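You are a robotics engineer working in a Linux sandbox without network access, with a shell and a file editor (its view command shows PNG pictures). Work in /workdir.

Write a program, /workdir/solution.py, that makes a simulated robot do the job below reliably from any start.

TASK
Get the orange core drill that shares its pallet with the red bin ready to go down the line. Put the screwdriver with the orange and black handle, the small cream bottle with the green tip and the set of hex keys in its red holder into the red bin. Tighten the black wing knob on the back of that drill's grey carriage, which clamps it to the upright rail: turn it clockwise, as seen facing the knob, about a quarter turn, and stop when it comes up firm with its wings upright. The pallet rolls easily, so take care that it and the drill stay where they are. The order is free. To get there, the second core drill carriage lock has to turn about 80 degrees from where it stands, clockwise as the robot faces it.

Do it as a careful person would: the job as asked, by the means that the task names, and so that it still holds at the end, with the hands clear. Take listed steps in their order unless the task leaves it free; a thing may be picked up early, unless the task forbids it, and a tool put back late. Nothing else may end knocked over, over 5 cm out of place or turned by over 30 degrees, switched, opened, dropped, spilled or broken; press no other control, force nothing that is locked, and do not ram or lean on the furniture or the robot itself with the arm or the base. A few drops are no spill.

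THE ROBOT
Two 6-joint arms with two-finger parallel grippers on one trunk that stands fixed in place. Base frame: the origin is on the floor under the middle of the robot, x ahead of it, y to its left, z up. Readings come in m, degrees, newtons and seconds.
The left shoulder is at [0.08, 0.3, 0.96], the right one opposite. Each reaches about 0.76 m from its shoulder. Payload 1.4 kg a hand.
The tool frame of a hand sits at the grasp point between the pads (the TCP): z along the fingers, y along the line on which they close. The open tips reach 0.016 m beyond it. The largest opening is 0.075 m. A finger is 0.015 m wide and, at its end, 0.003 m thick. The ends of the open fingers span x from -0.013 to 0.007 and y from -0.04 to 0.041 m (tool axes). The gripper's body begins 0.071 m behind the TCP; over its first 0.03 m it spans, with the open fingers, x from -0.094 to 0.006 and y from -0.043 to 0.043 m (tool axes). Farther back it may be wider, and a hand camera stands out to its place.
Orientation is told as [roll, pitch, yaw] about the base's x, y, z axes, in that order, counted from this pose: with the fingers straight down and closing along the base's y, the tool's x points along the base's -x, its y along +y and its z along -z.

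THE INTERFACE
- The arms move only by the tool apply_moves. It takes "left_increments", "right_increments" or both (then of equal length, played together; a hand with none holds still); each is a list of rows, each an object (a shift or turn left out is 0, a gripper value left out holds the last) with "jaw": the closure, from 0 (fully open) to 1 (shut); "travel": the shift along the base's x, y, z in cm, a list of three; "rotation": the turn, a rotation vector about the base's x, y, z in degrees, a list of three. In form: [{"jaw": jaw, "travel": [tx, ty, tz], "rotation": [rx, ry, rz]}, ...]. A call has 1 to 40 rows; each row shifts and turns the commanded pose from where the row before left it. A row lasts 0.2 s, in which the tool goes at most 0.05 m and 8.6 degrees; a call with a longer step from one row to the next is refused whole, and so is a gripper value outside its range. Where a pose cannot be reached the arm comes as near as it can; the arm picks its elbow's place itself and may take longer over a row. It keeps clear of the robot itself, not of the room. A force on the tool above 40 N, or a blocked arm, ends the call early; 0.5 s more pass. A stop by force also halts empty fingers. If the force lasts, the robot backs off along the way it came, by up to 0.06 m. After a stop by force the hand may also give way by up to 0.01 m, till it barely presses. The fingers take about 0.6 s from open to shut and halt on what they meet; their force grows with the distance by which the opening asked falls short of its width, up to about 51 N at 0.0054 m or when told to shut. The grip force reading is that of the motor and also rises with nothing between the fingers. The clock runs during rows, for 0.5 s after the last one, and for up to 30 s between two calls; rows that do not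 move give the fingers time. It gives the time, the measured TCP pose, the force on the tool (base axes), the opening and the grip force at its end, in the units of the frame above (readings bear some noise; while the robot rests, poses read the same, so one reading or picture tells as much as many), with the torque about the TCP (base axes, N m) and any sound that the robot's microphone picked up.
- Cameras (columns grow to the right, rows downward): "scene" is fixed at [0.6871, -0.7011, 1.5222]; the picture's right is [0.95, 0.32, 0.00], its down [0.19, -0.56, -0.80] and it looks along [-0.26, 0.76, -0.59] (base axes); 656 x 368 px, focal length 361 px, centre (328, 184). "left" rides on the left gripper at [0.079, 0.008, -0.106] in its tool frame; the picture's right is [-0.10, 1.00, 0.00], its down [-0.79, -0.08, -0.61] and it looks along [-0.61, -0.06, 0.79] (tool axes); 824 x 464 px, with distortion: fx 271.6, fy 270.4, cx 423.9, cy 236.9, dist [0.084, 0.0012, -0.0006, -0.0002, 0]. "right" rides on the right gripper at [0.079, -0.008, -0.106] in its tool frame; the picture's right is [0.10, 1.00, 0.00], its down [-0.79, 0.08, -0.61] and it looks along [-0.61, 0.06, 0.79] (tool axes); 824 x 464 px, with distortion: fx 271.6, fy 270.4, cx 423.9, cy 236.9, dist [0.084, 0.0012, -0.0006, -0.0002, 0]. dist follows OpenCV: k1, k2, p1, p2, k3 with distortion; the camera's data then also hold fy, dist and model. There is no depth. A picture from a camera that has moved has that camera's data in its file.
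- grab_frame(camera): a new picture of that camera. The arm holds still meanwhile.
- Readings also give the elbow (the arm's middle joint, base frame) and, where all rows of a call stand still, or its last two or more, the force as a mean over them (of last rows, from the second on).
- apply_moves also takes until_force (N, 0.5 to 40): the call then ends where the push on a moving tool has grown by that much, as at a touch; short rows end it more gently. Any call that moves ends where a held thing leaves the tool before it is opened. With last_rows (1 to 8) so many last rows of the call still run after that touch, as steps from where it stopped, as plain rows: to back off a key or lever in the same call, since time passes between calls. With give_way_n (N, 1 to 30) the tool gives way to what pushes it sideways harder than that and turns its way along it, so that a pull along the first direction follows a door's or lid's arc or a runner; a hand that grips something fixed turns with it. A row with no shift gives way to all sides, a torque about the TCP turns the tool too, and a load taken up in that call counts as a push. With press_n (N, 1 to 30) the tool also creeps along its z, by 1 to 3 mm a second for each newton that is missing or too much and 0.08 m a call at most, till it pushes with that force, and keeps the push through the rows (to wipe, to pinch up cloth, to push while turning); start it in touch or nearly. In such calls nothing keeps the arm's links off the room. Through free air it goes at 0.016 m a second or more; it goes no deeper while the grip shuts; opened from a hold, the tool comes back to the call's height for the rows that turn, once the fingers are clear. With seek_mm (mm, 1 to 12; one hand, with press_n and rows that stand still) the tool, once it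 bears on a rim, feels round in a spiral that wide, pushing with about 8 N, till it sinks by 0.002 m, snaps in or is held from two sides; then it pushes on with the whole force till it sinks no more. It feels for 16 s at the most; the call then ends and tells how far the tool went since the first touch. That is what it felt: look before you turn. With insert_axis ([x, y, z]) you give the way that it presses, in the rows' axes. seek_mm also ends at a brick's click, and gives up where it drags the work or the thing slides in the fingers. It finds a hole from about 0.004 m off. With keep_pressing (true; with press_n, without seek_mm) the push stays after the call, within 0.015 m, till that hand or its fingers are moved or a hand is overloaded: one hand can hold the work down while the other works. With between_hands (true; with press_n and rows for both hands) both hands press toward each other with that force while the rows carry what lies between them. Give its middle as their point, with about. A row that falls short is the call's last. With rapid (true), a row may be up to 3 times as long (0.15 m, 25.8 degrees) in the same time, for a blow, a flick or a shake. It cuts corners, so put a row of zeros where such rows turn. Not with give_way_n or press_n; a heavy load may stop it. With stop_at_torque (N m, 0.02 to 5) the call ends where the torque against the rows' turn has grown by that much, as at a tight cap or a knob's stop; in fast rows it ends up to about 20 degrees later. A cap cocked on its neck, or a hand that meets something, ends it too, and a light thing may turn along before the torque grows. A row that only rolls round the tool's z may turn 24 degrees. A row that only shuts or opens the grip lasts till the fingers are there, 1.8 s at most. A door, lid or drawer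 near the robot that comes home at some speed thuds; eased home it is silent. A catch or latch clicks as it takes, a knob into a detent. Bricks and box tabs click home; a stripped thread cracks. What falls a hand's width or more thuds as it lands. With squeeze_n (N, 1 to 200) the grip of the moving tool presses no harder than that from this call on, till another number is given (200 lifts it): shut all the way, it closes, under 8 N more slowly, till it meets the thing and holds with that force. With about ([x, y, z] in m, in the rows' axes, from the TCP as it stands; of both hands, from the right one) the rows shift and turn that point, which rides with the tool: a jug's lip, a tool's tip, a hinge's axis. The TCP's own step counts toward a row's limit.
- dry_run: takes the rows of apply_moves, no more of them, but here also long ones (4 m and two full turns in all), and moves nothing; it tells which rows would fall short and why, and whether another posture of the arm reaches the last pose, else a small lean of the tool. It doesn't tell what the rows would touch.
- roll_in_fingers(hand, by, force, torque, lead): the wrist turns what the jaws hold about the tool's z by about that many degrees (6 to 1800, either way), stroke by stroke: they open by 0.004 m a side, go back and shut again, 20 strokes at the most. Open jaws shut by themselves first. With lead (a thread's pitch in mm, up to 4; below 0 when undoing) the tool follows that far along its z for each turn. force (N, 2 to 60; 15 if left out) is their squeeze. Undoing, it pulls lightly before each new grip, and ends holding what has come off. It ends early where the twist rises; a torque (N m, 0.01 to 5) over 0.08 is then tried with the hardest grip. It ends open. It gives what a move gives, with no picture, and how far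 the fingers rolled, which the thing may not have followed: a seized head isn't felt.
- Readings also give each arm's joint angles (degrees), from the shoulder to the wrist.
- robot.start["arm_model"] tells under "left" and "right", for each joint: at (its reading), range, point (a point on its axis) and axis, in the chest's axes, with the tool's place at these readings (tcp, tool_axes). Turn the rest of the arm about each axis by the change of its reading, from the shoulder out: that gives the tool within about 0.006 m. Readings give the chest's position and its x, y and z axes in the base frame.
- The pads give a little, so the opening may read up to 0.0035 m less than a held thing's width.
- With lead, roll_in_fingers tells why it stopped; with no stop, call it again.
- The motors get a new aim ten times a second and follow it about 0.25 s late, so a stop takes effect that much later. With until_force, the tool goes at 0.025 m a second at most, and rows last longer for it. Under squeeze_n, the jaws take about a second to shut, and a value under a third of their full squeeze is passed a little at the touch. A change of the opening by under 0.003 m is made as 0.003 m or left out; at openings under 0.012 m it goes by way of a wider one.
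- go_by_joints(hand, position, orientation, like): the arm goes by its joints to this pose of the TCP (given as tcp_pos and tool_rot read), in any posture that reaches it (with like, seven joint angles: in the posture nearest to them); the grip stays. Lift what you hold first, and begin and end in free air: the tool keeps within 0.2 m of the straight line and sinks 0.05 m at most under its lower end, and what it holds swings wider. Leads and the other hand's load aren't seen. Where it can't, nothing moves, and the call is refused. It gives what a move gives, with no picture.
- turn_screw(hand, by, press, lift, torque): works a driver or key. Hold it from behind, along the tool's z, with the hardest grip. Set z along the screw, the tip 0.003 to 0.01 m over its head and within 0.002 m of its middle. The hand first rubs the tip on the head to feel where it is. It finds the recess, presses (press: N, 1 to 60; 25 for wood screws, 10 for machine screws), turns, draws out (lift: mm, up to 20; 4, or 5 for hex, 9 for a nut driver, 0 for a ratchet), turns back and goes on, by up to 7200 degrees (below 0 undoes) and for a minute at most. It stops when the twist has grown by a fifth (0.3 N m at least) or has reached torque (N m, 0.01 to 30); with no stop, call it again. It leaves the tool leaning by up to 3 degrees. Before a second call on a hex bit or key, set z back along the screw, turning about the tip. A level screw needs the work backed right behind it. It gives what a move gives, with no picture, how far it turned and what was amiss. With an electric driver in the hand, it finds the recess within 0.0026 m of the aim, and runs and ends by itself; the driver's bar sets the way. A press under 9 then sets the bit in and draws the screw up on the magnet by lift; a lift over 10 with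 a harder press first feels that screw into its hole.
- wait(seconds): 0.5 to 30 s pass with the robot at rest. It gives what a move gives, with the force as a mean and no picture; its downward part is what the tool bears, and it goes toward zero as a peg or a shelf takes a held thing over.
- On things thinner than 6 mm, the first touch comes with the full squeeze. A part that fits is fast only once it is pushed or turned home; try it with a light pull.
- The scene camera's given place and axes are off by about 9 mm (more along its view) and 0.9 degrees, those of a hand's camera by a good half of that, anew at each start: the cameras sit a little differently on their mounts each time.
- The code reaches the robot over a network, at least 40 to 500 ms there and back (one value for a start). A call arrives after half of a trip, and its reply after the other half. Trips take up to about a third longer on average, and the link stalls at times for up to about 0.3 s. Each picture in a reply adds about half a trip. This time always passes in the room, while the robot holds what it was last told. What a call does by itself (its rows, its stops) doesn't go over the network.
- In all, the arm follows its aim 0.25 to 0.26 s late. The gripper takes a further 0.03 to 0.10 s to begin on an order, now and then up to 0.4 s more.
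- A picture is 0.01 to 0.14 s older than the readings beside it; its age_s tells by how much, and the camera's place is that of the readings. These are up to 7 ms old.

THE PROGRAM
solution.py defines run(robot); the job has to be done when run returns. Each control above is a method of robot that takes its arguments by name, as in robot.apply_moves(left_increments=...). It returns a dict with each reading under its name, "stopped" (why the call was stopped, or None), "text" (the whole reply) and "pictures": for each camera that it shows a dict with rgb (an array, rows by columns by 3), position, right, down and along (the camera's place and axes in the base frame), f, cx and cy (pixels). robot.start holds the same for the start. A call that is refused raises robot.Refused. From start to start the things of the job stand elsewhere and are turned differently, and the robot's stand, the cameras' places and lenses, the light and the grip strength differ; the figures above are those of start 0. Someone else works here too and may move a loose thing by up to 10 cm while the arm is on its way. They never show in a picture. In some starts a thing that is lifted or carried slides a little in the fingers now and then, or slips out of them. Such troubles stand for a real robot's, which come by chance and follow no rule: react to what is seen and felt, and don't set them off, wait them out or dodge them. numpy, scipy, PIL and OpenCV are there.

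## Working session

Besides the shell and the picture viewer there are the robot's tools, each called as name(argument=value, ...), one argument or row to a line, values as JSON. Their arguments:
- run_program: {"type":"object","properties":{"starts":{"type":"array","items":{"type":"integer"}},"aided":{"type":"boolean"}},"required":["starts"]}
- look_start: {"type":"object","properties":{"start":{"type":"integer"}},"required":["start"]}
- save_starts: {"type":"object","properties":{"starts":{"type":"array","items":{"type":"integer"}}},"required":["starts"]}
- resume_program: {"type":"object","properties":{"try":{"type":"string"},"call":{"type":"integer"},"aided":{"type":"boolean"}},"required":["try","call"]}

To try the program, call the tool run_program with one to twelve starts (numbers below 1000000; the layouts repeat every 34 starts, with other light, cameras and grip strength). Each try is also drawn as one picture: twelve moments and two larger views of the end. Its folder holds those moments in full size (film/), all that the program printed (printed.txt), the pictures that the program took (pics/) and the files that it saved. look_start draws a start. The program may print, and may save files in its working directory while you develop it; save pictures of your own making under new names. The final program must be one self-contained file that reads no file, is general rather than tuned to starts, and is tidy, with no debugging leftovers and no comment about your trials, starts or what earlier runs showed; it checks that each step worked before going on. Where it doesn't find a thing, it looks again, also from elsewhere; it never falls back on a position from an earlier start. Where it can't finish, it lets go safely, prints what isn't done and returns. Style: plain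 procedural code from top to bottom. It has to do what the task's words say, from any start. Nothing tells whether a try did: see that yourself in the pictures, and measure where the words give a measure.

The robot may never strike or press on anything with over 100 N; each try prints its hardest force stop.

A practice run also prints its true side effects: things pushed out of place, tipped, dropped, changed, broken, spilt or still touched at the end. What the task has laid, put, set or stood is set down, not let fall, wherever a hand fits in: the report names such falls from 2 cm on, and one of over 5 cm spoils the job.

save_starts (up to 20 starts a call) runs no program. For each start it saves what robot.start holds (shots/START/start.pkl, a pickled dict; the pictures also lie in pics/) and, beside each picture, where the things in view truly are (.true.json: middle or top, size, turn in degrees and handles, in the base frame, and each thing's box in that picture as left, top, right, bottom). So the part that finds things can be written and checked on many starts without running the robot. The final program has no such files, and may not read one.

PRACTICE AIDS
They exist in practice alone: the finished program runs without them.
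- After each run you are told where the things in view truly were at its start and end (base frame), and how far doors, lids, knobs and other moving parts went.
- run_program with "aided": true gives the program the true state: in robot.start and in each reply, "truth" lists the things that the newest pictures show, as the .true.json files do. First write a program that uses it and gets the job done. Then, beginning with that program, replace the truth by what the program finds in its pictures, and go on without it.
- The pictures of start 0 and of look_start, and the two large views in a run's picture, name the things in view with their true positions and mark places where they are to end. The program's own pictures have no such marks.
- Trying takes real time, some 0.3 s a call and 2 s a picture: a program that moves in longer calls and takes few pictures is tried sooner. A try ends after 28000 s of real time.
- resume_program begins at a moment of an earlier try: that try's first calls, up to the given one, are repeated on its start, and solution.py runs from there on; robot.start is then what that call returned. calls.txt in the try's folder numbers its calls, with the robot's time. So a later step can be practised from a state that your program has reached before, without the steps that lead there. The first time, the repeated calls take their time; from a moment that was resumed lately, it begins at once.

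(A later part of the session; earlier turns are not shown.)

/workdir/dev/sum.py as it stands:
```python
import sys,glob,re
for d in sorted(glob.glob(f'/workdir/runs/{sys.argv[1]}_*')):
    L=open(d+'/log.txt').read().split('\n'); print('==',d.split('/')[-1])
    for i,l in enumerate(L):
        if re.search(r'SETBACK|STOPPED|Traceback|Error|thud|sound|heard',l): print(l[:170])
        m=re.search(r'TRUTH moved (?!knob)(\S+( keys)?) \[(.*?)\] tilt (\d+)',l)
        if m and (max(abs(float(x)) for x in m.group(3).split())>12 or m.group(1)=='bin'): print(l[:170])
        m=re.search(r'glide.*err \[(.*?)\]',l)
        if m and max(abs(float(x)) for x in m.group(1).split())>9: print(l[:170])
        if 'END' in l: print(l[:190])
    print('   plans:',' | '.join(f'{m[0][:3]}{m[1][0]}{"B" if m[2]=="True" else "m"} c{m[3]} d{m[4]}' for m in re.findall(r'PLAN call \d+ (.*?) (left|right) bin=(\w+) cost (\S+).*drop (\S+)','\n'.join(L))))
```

run_program(
  starts=[1029,1021,1019,1020,1063,1055],
  aided=true,
)

```text
start 1029: the program ran to its end; ended at 532 s after 207 calls; force stops 0; side effects: none; picture: runs/023_start1029/film.png
truly, at the start (base frame, m): hex key set middle [0.687, 0.031, 0.734], turned 87.0 degrees; parts bin middle [0.525, 0.132, 0.755], turned -164.0 degrees; threadlock bottle middle [0.674, -0.089, 0.782], turned 70.0 degrees; cross screwdriver middle [0.492, -0.226, 0.735], turned -64.0 degrees; second core drill carriage lock middle [0.704, -0.042, 1.094], turned to 90.0 degrees (shut 0.0, open 180.0)
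truly, at the end (base frame, m): hex key set middle [0.485, 0.153, 0.738], turned 99.0 degrees; parts bin middle [0.525, 0.132, 0.755], turned -164.0 degrees; threadlock bottle middle [0.56, 0.099, 0.786], turned 60.0 degrees; cross screwdriver middle [0.527, 0.122, 0.732], turned -108.0 degrees; second core drill carriage lock middle [0.704, -0.042, 1.093], turned to 180.0 degrees (shut 0.0, open 180.0); third core drill carriage lock middle [0.734, 0.619, 1.09], turned to 0.0 degrees (shut 0.0, open 180.0)
truly, parts that move: second core drill carriage lock turns from 0 (shut) to 180 (open) degrees: 90 at the start, 90 to 180 on the way, 180 at the end; second core drill feed shaft turns from 0 (shut) to 360 (open) degrees: 1.3 at the start, 1.3 to 2.6 on the way, 2.6 at the end; second core drill switch turns from -25 (shut) to 25 (open) degrees: -25 at the start, -25 to -25 on the way, -25 at the end; second core drill carriage slides from 0 (shut) to 256 (open) mm: -0.3 at the start, -0.6 to -0.3 on the way, -0.6 at the end; second core drill water valve turns from 0 (shut) to 80 (open) degrees: 0 at the start, 0 to 0.1 on the way, 0.1 at the end; second pallet turntable turns from 0 (shut) to 360 (open) degrees: -0 at the start, -0.1 to -0 on the way, -0 at the end; conveyor roller turns from 0 (shut) to 360 (open) degrees: -0 at the start, -0 to 0.5 on the way, 0.3 at the end; conveyor roller turns from 0 (shut) to 360 (open) degrees: -0 at the start, -0 to 0.5 on the way, 0.3 at the end
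Trying again: the screwdriver slipped out.
Trying again: the screwdriver slipped out.

start 1021: the program ran to its end; ended at 306 s after 117 calls; force stops 0; side effects: none; picture: runs/023_start1021/film.png
truly, at the start (base frame, m): hex key set middle [0.418, -0.009, 0.734], turned -23.0 degrees; parts bin middle [0.532, 0.176, 0.755], turned -69.0 degrees; threadlock bottle middle [0.398, -0.204, 0.782], turned 2.0 degrees; cross screwdriver middle [0.413, -0.117, 0.735], turned 12.0 degrees; second core drill carriage lock middle [0.604, -0.042, 1.094], turned to 90.0 degrees (shut 0.0, open 180.0); conveyor roller middle [0.695, -0.265, 0.637], turned to -0.0 degrees (shut 0.0, open 360.0); conveyor roller middle [0.695, -0.39, 0.637], turned to 0.0 degrees (shut 0.0, open 360.0); conveyor roller middle [0.695, 0.362, 0.637], turned to -0.0 degrees (shut 0.0, open 360.0); conveyor roller middle [0.695, 0.235, 0.637], turned to -0.0 degrees (shut 0.0, open 360.0); core drill middle [0.72, -0.04, 1.13], turned 1.0 degrees; conveyor roller middle [0.695, -0.14, 0.637], turned to -0.0 degrees (shut 0.0, open 360.0); second pallet turntable middle [0.695, -0.06, 0.708], turned to -0.0 degrees (shut 0.0, open 360.0); conveyor roller middle [0.695, 0.487, 0.637], turned to -0.0 degrees (shut 0.0, open 360.0); line pallet middle [0.695, -0.06, 0.672], turned 0.0 degrees; conveyor roller middle [0.695, 0.11, 0.637], turned to -0.0 degrees (shut 0.0, open 360.0); conveyor roller middle [0.695, -0.515, 0.637], turned to 0.0 degrees (shut 0.0, open 360.0)
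truly, at the end (base frame, m): hex key set middle [0.568, 0.191, 0.747], turned -33.0 degrees; parts bin middle [0.532, 0.176, 0.755], turned -69.0 degrees; threadlock bottle middle [0.479, 0.176, 0.786], turned -15.0 degrees; cross screwdriver middle [0.533, 0.175, 0.739], turned 50.0 degrees; second core drill carriage lock middle [0.604, -0.042, 1.093], turned to 180.0 degrees (shut 0.0, open 180.0); third pallet turntable middle [0.695, 0.602, 0.708], turned to 0.0 degrees (shut 0.0, open 360.0); conveyor roller middle [0.695, -0.39, 0.637], turned to 0.0 degrees (shut 0.0, open 360.0); conveyor roller middle [0.695, -0.515, 0.637], turned to 0.0 degrees (shut 0.0, open 360.0); conveyor roller middle [0.695, 0.362, 0.637], turned to 0.0 degrees (shut 0.0, open 360.0)
truly, parts that move: second core drill carriage lock turns from 0 (shut) to 180 (open) degrees: 90 at the start, 90 to 180 on the way, 180 at the end; conveyor roller turns from 0 (shut) to 360 (open) degrees: -0 at the start, -0 to 0.3 on the way, 0.3 at the end; conveyor roller turns from 0 (shut) to 360 (open) degrees: 0 at the start, 0 to 0 on the way, 0 at the end; conveyor roller turns from 0 (shut) to 360 (open) degrees: -0 at the start, -0 to 0.1 on the way, 0 at the end; conveyor roller turns from 0 (shut) to 360 (open) degrees: -0 at the start, -0 to 0.3 on the way, 0.3 at the end; conveyor roller turns from 0 (shut) to 360 (open) degrees: -0 at the start, -0 to 0.3 on the way, 0.2 at the end; second pallet turntable turns from 0 (shut) to 360 (open) degrees: -0 at the start, -0 to -0 on the way, -0 at the end; conveyor roller turns from 0 (shut) to 360 (open) degrees: -0 at the start, -0 to 0.1 on the way, 0.1 at the end

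start 1019: the program ran to its end; ended at 385 s after 155 calls; force stops 0; side effects: none; picture: runs/023_start1019/film.png
truly, at the start (base frame, m): hex key set middle [0.568, -0.103, 0.734], turned -92.0 degrees; parts bin middle [0.592, 0.082, 0.755], turned -93.0 degrees; threadlock bottle middle [0.514, -0.083, 0.782], turned -176.0 degrees; cross screwdriver middle [0.462, -0.234, 0.735], turned 122.0 degrees; second core drill carriage lock middle [0.654, -0.092, 1.094], turned to 90.0 degrees (shut 0.0, open 180.0); core drill middle [0.77, -0.09, 1.13], turned 1.0 degrees; conveyor roller middle [0.745, -0.315, 0.637], turned to -0.0 degrees (shut 0.0, open 360.0); conveyor roller middle [0.745, 0.312, 0.637], turned to -0.0 degrees (shut 0.0, open 360.0); second pallet turntable middle [0.745, -0.11, 0.708], turned to -0.0 degrees (shut 0.0, open 360.0); third core drill carriage lock middle [0.684, 0.569, 1.09], turned to 0.0 degrees (shut 0.0, open 180.0); conveyor roller middle [0.745, -0.19, 0.637], turned to -0.0 degrees (shut 0.0, open 360.0); conveyor roller middle [0.745, 0.185, 0.637], turned to -0.0 degrees (shut 0.0, open 360.0); conveyor roller middle [0.745, 0.437, 0.637], turned to -0.0 degrees (shut 0.0, open 360.0); conveyor roller middle [0.745, -0.44, 0.637], turned to 0.0 degrees (shut 0.0, open 360.0)
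truly, at the end (base frame, m): hex key set middle [0.561, 0.058, 0.738], turned 169.0 degrees; parts bin middle [0.592, 0.085, 0.755], turned -93.0 degrees; threadlock bottle middle [0.653, 0.087, 0.786], turned 160.0 degrees; cross screwdriver middle [0.594, 0.09, 0.739], turned -34.0 degrees; second core drill carriage lock middle [0.654, -0.089, 1.093], turned to 180.0 degrees (shut 0.0, open 180.0); third core drill carriage lock middle [0.684, 0.569, 1.09], turned to 0.0 degrees (shut 0.0, open 180.0); core drill middle [0.8, 0.565, 1.13], turned -2.0 degrees; third pallet turntable middle [0.745, 0.552, 0.708], turned to -0.0 degrees (shut 0.0, open 360.0)
truly, parts that move: second core drill carriage lock turns from 0 (shut) to 180 (open) degrees: 90 at the start, 90 to 180 on the way, 180 at the end; conveyor roller turns from 0 (shut) to 360 (open) degrees: -0 at the start, -0 to 6.6 on the way, 6.3 at the end; conveyor roller turns from 0 (shut) to 360 (open) degrees: -0 at the start, -0 to -0 on the way, -0 at the end; second pallet turntable turns from 0 (shut) to 360 (open) degrees: -0 at the start, -0.1 to -0 on the way, -0.1 at the end; third core drill carriage lock turns from 0 (shut) to 180 (open) degrees: 0 at the start, 0 to 0 on the way, 0 at the end; conveyor roller turns from 0 (shut) to 360 (open) degrees: -0 at the start, -0 to 6.6 on the way, 6.3 at the end; conveyor roller turns from 0 (shut) to 360 (open) degrees: -0 at the start, -0 to 6.6 on the way, 6.3 at the end; conveyor roller turns from 0 (shut) to 360 (open) degrees: -0 at the start, -0 to -0 on the way, -0 at the end

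start 1020: the program ran to its end; ended at 430 s after 169 calls; force stops 0; side effects: none; picture: runs/023_start1020/film.png
truly, at the start (base frame, m): hex key set middle [0.468, -0.037, 0.734], turned 58.0 degrees; parts bin middle [0.555, 0.209, 0.755], turned -98.0 degrees; threadlock bottle middle [0.561, -0.041, 0.782], turned -147.0 degrees; cross screwdriver middle [0.491, -0.221, 0.735], turned 136.0 degrees; second core drill carriage lock middle [0.654, 0.008, 1.094], turned to 90.0 degrees (shut 0.0, open 180.0); conveyor roller middle [0.745, 0.285, 0.637], turned to -0.0 degrees (shut 0.0, open 360.0); conveyor roller middle [0.745, -0.34, 0.637], turned to 0.0 degrees (shut 0.0, open 360.0); conveyor roller middle [0.745, -0.215, 0.637], turned to -0.0 degrees (shut 0.0, open 360.0); conveyor roller middle [0.745, 0.412, 0.637], turned to -0.0 degrees (shut 0.0, open 360.0); conveyor roller middle [0.745, 0.16, 0.637], turned to -0.0 degrees (shut 0.0, open 360.0)
truly, at the end (base frame, m): hex key set middle [0.507, 0.214, 0.745], turned 82.0 degrees; parts bin middle [0.555, 0.208, 0.755], turned -98.0 degrees; threadlock bottle middle [0.615, 0.232, 0.786], turned -73.0 degrees; cross screwdriver middle [0.557, 0.212, 0.739], turned 141.0 degrees; second core drill carriage lock middle [0.654, 0.007, 1.093], turned to 180.0 degrees (shut 0.0, open 180.0); third core drill carriage lock middle [0.684, 0.669, 1.09], turned to 0.0 degrees (shut 0.0, open 180.0); core drill middle [0.8, 0.665, 1.13], turned -2.0 degrees
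truly, parts that move: second core drill carriage lock turns from 0 (shut) to 180 (open) degrees: 90 at the start, 89.6 to 180 on the way, 180 at the end; conveyor roller turns from 0 (shut) to 360 (open) degrees: -0 at the start, -2.2 to -0 on the way, -2.1 at the end; conveyor roller turns from 0 (shut) to 360 (open) degrees: 0 at the start, 0 to 0 on the way, 0 at the end; conveyor roller turns from 0 (shut) to 360 (open) degrees: -0 at the start, -2.2 to -0 on the way, -2.2 at the end; conveyor roller turns from 0 (shut) to 360 (open) degrees: -0 at the start, -0 to -0 on the way, -0 at the end; conveyor roller turns from 0 (shut) to 360 (open) degrees: -0 at the start, -2.2 to -0 on the way, -2.1 at the end; second core drill feed shaft turns from 0 (shut) to 360 (open) degrees: 1.3 at the start, 1.3 to 2.4 on the way, 2.4 at the end; second core drill switch turns from -25 (shut) to 25 (open) degrees: -25 at the start, -25 to -25 on the way, -25 at the end
Trying again: the place of the bottle has changed.

start 1063: the program ran to its end; ended at 404 s after 161 calls; force stops 0; side effects: none; picture: runs/023_start1063/film.png
truly, at the start (base frame, m): hex key set middle [0.687, 0.031, 0.734], turned 87.0 degrees; parts bin middle [0.525, 0.132, 0.755], turned -164.0 degrees; threadlock bottle middle [0.674, -0.089, 0.782], turned 70.0 degrees; cross screwdriver middle [0.492, -0.226, 0.735], turned -64.0 degrees; second core drill carriage lock middle [0.704, -0.042, 1.094], turned to 90.0 degrees (shut 0.0, open 180.0)
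truly, at the end (base frame, m): hex key set middle [0.543, 0.096, 0.747], turned 13.0 degrees; parts bin middle [0.525, 0.133, 0.755], turned -164.0 degrees; threadlock bottle middle [0.538, 0.184, 0.786], turned -142.0 degrees; cross screwdriver middle [0.527, 0.128, 0.739], turned -42.0 degrees; second core drill carriage lock middle [0.704, -0.042, 1.093], turned to 180.0 degrees (shut 0.0, open 180.0)
truly, parts that move: second core drill carriage lock turns from 0 (shut) to 180 (open) degrees: 90 at the start, 90 to 180 on the way, 180 at the end; second core drill feed shaft turns from 0 (shut) to 360 (open) degrees: 1.3 at the start, 1.3 to 2.7 on the way, 2.7 at the end; second core drill switch turns from -25 (shut) to 25 (open) degrees: -25 at the start, -25 to -25 on the way, -25 at the end; second core drill carriage slides from 0 (shut) to 256 (open) mm: -0.3 at the start, -0.6 to -0.3 on the way, -0.6 at the end; second pallet turntable turns from 0 (shut) to 360 (open) degrees: -0 at the start, -0.1 to -0 on the way, -0.1 at the end; conveyor roller turns from 0 (shut) to 360 (open) degrees: -0 at the start, -0 to 0.4 on the way, 0.4 at the end; conveyor roller turns from 0 (shut) to 360 (open) degrees: -0 at the start, -0 to 0.5 on the way, 0.5 at the end; third core drill carriage lock turns from 0 (shut) to 180 (open) degrees: 0 at the start, 0 to 0 on the way, 0 at the end

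start 1055: the program ran to its end; ended at 834 s after 298 calls; force stops 0; side effects: none; picture: runs/023_start1055/film.png
truly, at the start (base frame, m): hex key set middle [0.418, -0.009, 0.734], turned -23.0 degrees; parts bin middle [0.532, 0.176, 0.755], turned -69.0 degrees; threadlock bottle middle [0.398, -0.204, 0.782], turned 2.0 degrees; cross screwdriver middle [0.413, -0.117, 0.735], turned 12.0 degrees; second core drill carriage lock middle [0.604, -0.042, 1.094], turned to 90.0 degrees (shut 0.0, open 180.0); conveyor roller middle [0.695, -0.265, 0.637], turned to -0.0 degrees (shut 0.0, open 360.0); conveyor roller middle [0.695, -0.39, 0.637], turned to 0.0 degrees (shut 0.0, open 360.0); conveyor roller middle [0.695, 0.362, 0.637], turned to -0.0 degrees (shut 0.0, open 360.0); conveyor roller middle [0.695, 0.235, 0.637], turned to -0.0 degrees (shut 0.0, open 360.0); core drill middle [0.72, -0.04, 1.13], turned 1.0 degrees; conveyor roller middle [0.695, -0.14, 0.637], turned to -0.0 degrees (shut 0.0, open 360.0); second pallet turntable middle [0.695, -0.06, 0.708], turned to -0.0 degrees (shut 0.0, open 360.0); conveyor roller middle [0.695, 0.487, 0.637], turned to -0.0 degrees (shut 0.0, open 360.0); conveyor roller middle [0.695, 0.11, 0.637], turned to -0.0 degrees (shut 0.0, open 360.0); line pallet middle [0.695, -0.06, 0.672], turned 0.0 degrees; conveyor roller middle [0.695, -0.515, 0.637], turned to 0.0 degrees (shut 0.0, open 360.0)
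truly, at the end (base frame, m): hex key set middle [0.584, 0.207, 0.764], turned -71.0 degrees; parts bin middle [0.533, 0.175, 0.755], turned -69.0 degrees; threadlock bottle middle [0.499, 0.129, 0.786], turned -27.0 degrees; cross screwdriver middle [0.559, 0.165, 0.768], turned -11.0 degrees; second core drill carriage lock middle [0.604, -0.042, 1.093], turned to 180.0 degrees (shut 0.0, open 180.0); core drill middle [0.75, 0.615, 1.13], turned -2.0 degrees; third pallet turntable middle [0.695, 0.602, 0.708], turned to 0.1 degrees (shut 0.0, open 360.0); conveyor roller middle [0.695, -0.39, 0.637], turned to 0.0 degrees (shut 0.0, open 360.0); conveyor roller middle [0.695, -0.515, 0.637], turned to 0.0 degrees (shut 0.0, open 360.0)
truly, parts that move: second core drill carriage lock turns from 0 (shut) to 180 (open) degrees: 90 at the start, 90 to 180 on the way, 180 at the end; conveyor roller turns from 0 (shut) to 360 (open) degrees: -0 at the start, -1.1 to -0 on the way, -1.1 at the end; conveyor roller turns from 0 (shut) to 360 (open) degrees: 0 at the start, 0 to 0 on the way, 0 at the end; conveyor roller turns from 0 (shut) to 360 (open) degrees: -0 at the start, -0 to 0.1 on the way, 0.1 at the end; conveyor roller turns from 0 (shut) to 360 (open) degrees: -0 at the start, -1.1 to -0 on the way, -1.1 at the end; conveyor roller turns from 0 (shut) to 360 (open) degrees: -0 at the start, -1.1 to -0 on the way, -1.1 at the end; second pallet turntable turns from 0 (shut) to 360 (open) degrees: -0 at the start, -0.1 to -0 on the way, -0.1 at the end; conveyor roller turns from 0 (shut) to 360 (open) degrees: -0 at the start, -0 to 0.1 on the way, 0.1 at the end
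Trying again: the fingers missed the screwdriver.
Trying again: the fingers missed the screwdriver.
Trying again: the fingers missed the screwdriver.
Trying again: the fingers missed the screwdriver.
Trying again: something was in the way of the screwdriver.
Trying again: something was in the way of the hex keys.
```

```bash
cd /workdir; ls; ls runs | tail -30; python dev/sum.py 023; wc -l src/*.py
```

```text
dev
old
out
pics
runs
shots
solution.py
src
start0
019_start1011
020_start1012
020_start1013
020_start1014
020_start1015
020_start1016
020_start1017
020_start1018
020_start1019
020_start1020
020_start1021
020_start1022
021_start1023
021_start1024
021_start1025
021_start1026
021_start1027
021_start1028
021_start1029
021_start1030
021_start1031
021_start1032
021_start1033
022_start1029
023_start1019
023_start1020
023_start1021
023_start1029
023_start1055
023_start1063
== 023_start1019
[  385] END bin -16,7,0 -0.6 | knob -20,8,-3 -1.1 | bott -17,7,-0 | hex  -19,7,-2 -1.2 | scre -20,9,-6 -0.2 real 848 cpu 146 views 39
   plans: scrrm c7.6 d0 | scrrm c7.0 d0 | scrlB c6.0 d3 | scrlB c4.8 d2 | hexrm c6.3 d2 | hexrm c4.9 d2 | hexlB c3.8 d6 | hexlB c2.1 d5 | botlB c2.1 d2 | botlB c1.5 d2
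== 023_start1020
[  295] SETBACK call 122 the place of the bottle has changed
[  429] END bin -2,8,0 0.8 | knob -7,5,-1 -0.5 | bott -6,3,-1 | hex  -2,13,-1 -0.0 | scre -1,5,2 0.6 real 908 cpu 154 views 47
   plans: scrrm c7.5 d1 | scrrm c6.5 d1 | scrlB c6.7 d1 | scrlB c4.8 d2 | hexlB c6.8 d12 | hexlB c3.6 d11 | botlB c2.2 d2 | botlB c2.0 d2 | botlB c1.1 d2
== 023_start1021
[  306] END bin 1,-1,0 -0.1 | knob -2,2,-0 0.4 | bott 1,-1,-1 | hex  3,-4,-6 1.6 | scre -3,-2,-2 3.9 real 642 cpu 95 views 31
   plans: scrlB c6.0 d7 | scrlB c4.1 d7 | hexlB c4.2 d10 | hexlB c3.2 d11 | botlB c1.9 d2 | botlB c1.1 d2
== 023_start1029
[  152]    STOPPED stopped in row 6 (right hand): the held thing left the tool; the commanded pose is now the measured one
[  152] SETBACK call 61 the screwdriver slipped out
[  254]    STOPPED stopped in row 6 (left hand): the held thing left the tool; the commanded pose is now the measured one
[  254] SETBACK call 96 the screwdriver slipped out
[  532] END bin -7,1,0 -0.9 | knob -19,1,-1 1.1 | bott -11,1,-1 | hex  -7,2,-2 -0.7 | scre -7,9,4 0.3 real 1157 cpu 181 views 59
   plans: scrrB c6.2 d10 | scrlB c6.2 d11 | scrlB c6.3 d10 | scrlB c4.7 d11 | hexlm c23.3 d2 | hexlm c6.6 d2 | hexlB c4.4 d6 | hexlB c2.8 d5 | botrB c1.9 d2 | botrB c0.9 d2
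== 023_start1055
[  173] SETBACK call 66 the fingers missed the screwdriver
[  274] SETBACK call 99 the fingers missed the screwdriver
[  375] SETBACK call 133 the fingers missed the screwdriver
[  482] SETBACK call 167 the fingers missed the screwdriver
[  601]   glide left [546.5 176.5 751.7] err [12.5 -5.7 20.6] 3.6 F [-6.8, 0.5, 7.6] w 26.5
[  601] SETBACK call 208 something was in the way of the screwdriver
[  619]   glide left [545.8 176.8 751.5] err [ 1.1  0.1 19.1] 0.5 F [-5.3, 1.1, 11.3] w 26.3
[  748]   glide left [572.5 231.6 746.8] err [16.3 -6.  24.4] 4.5 F [-3.3, 1.6, 6.9] w 35.9
[  748] SETBACK call 263 something was in the way of the hex keys
[  768]   glide left [572.3 230.8 747.6] err [ 2.8 -0.6 13.9] 1.1 F [-1.8, 1.9, 5.8] w 35.9
[  834] END bin 2,-0,0 -0.3 | knob -3,0,-1 -0.1 | bott -0,2,0 | hex  11,-10,-25 6.7 | scre -0,4,-0 1.7 real 1504 cpu 269 views 91
   plans: scrlB c6.7 d13 | scrlB c8.0 d14 | scrlB c7.5 d13 | scrlB c7.6 d12 | scrlB c7.7 d9 | scrlB c5.3 d9 | scrlB c13.3 d9 | hexlB c4.3 d5 | hexlB c2.6 d5 | hexlB c10.3 d5 | botlB c1.7 d2 | botlB c0.8 d2
== 023_start1063
[  264]    TRUTH moved hex keys [15.  3.  2.] tilt 7 
[  404] END bin -13,0,0 -0.1 | knob -17,1,-2 -0.7 | bott -15,-1,-1 | hex  -11,-3,0 0.3 | scre -20,0,-2 1.6 real 836 cpu 138 views 39
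   plans: scrlB c6.4 d11 | scrlB c4.7 d12 | botrm c2.3 d1 | botrm c1.4 d1 | hexrm c25.4 d2 | hexrm c7.2 d2 | hexrB c5.8 d13 | hexrB c4.3 d13 | botlB c1.2 d2 | botlB c0.5 d2
  170 src/10_geometry.py
  181 src/20_things.py
  182 src/30_pictures.py
  224 src/35_finding.py
  329 src/40_planning.py
  201 src/50_moving.py
  287 src/60_job.py
 1574 total
```

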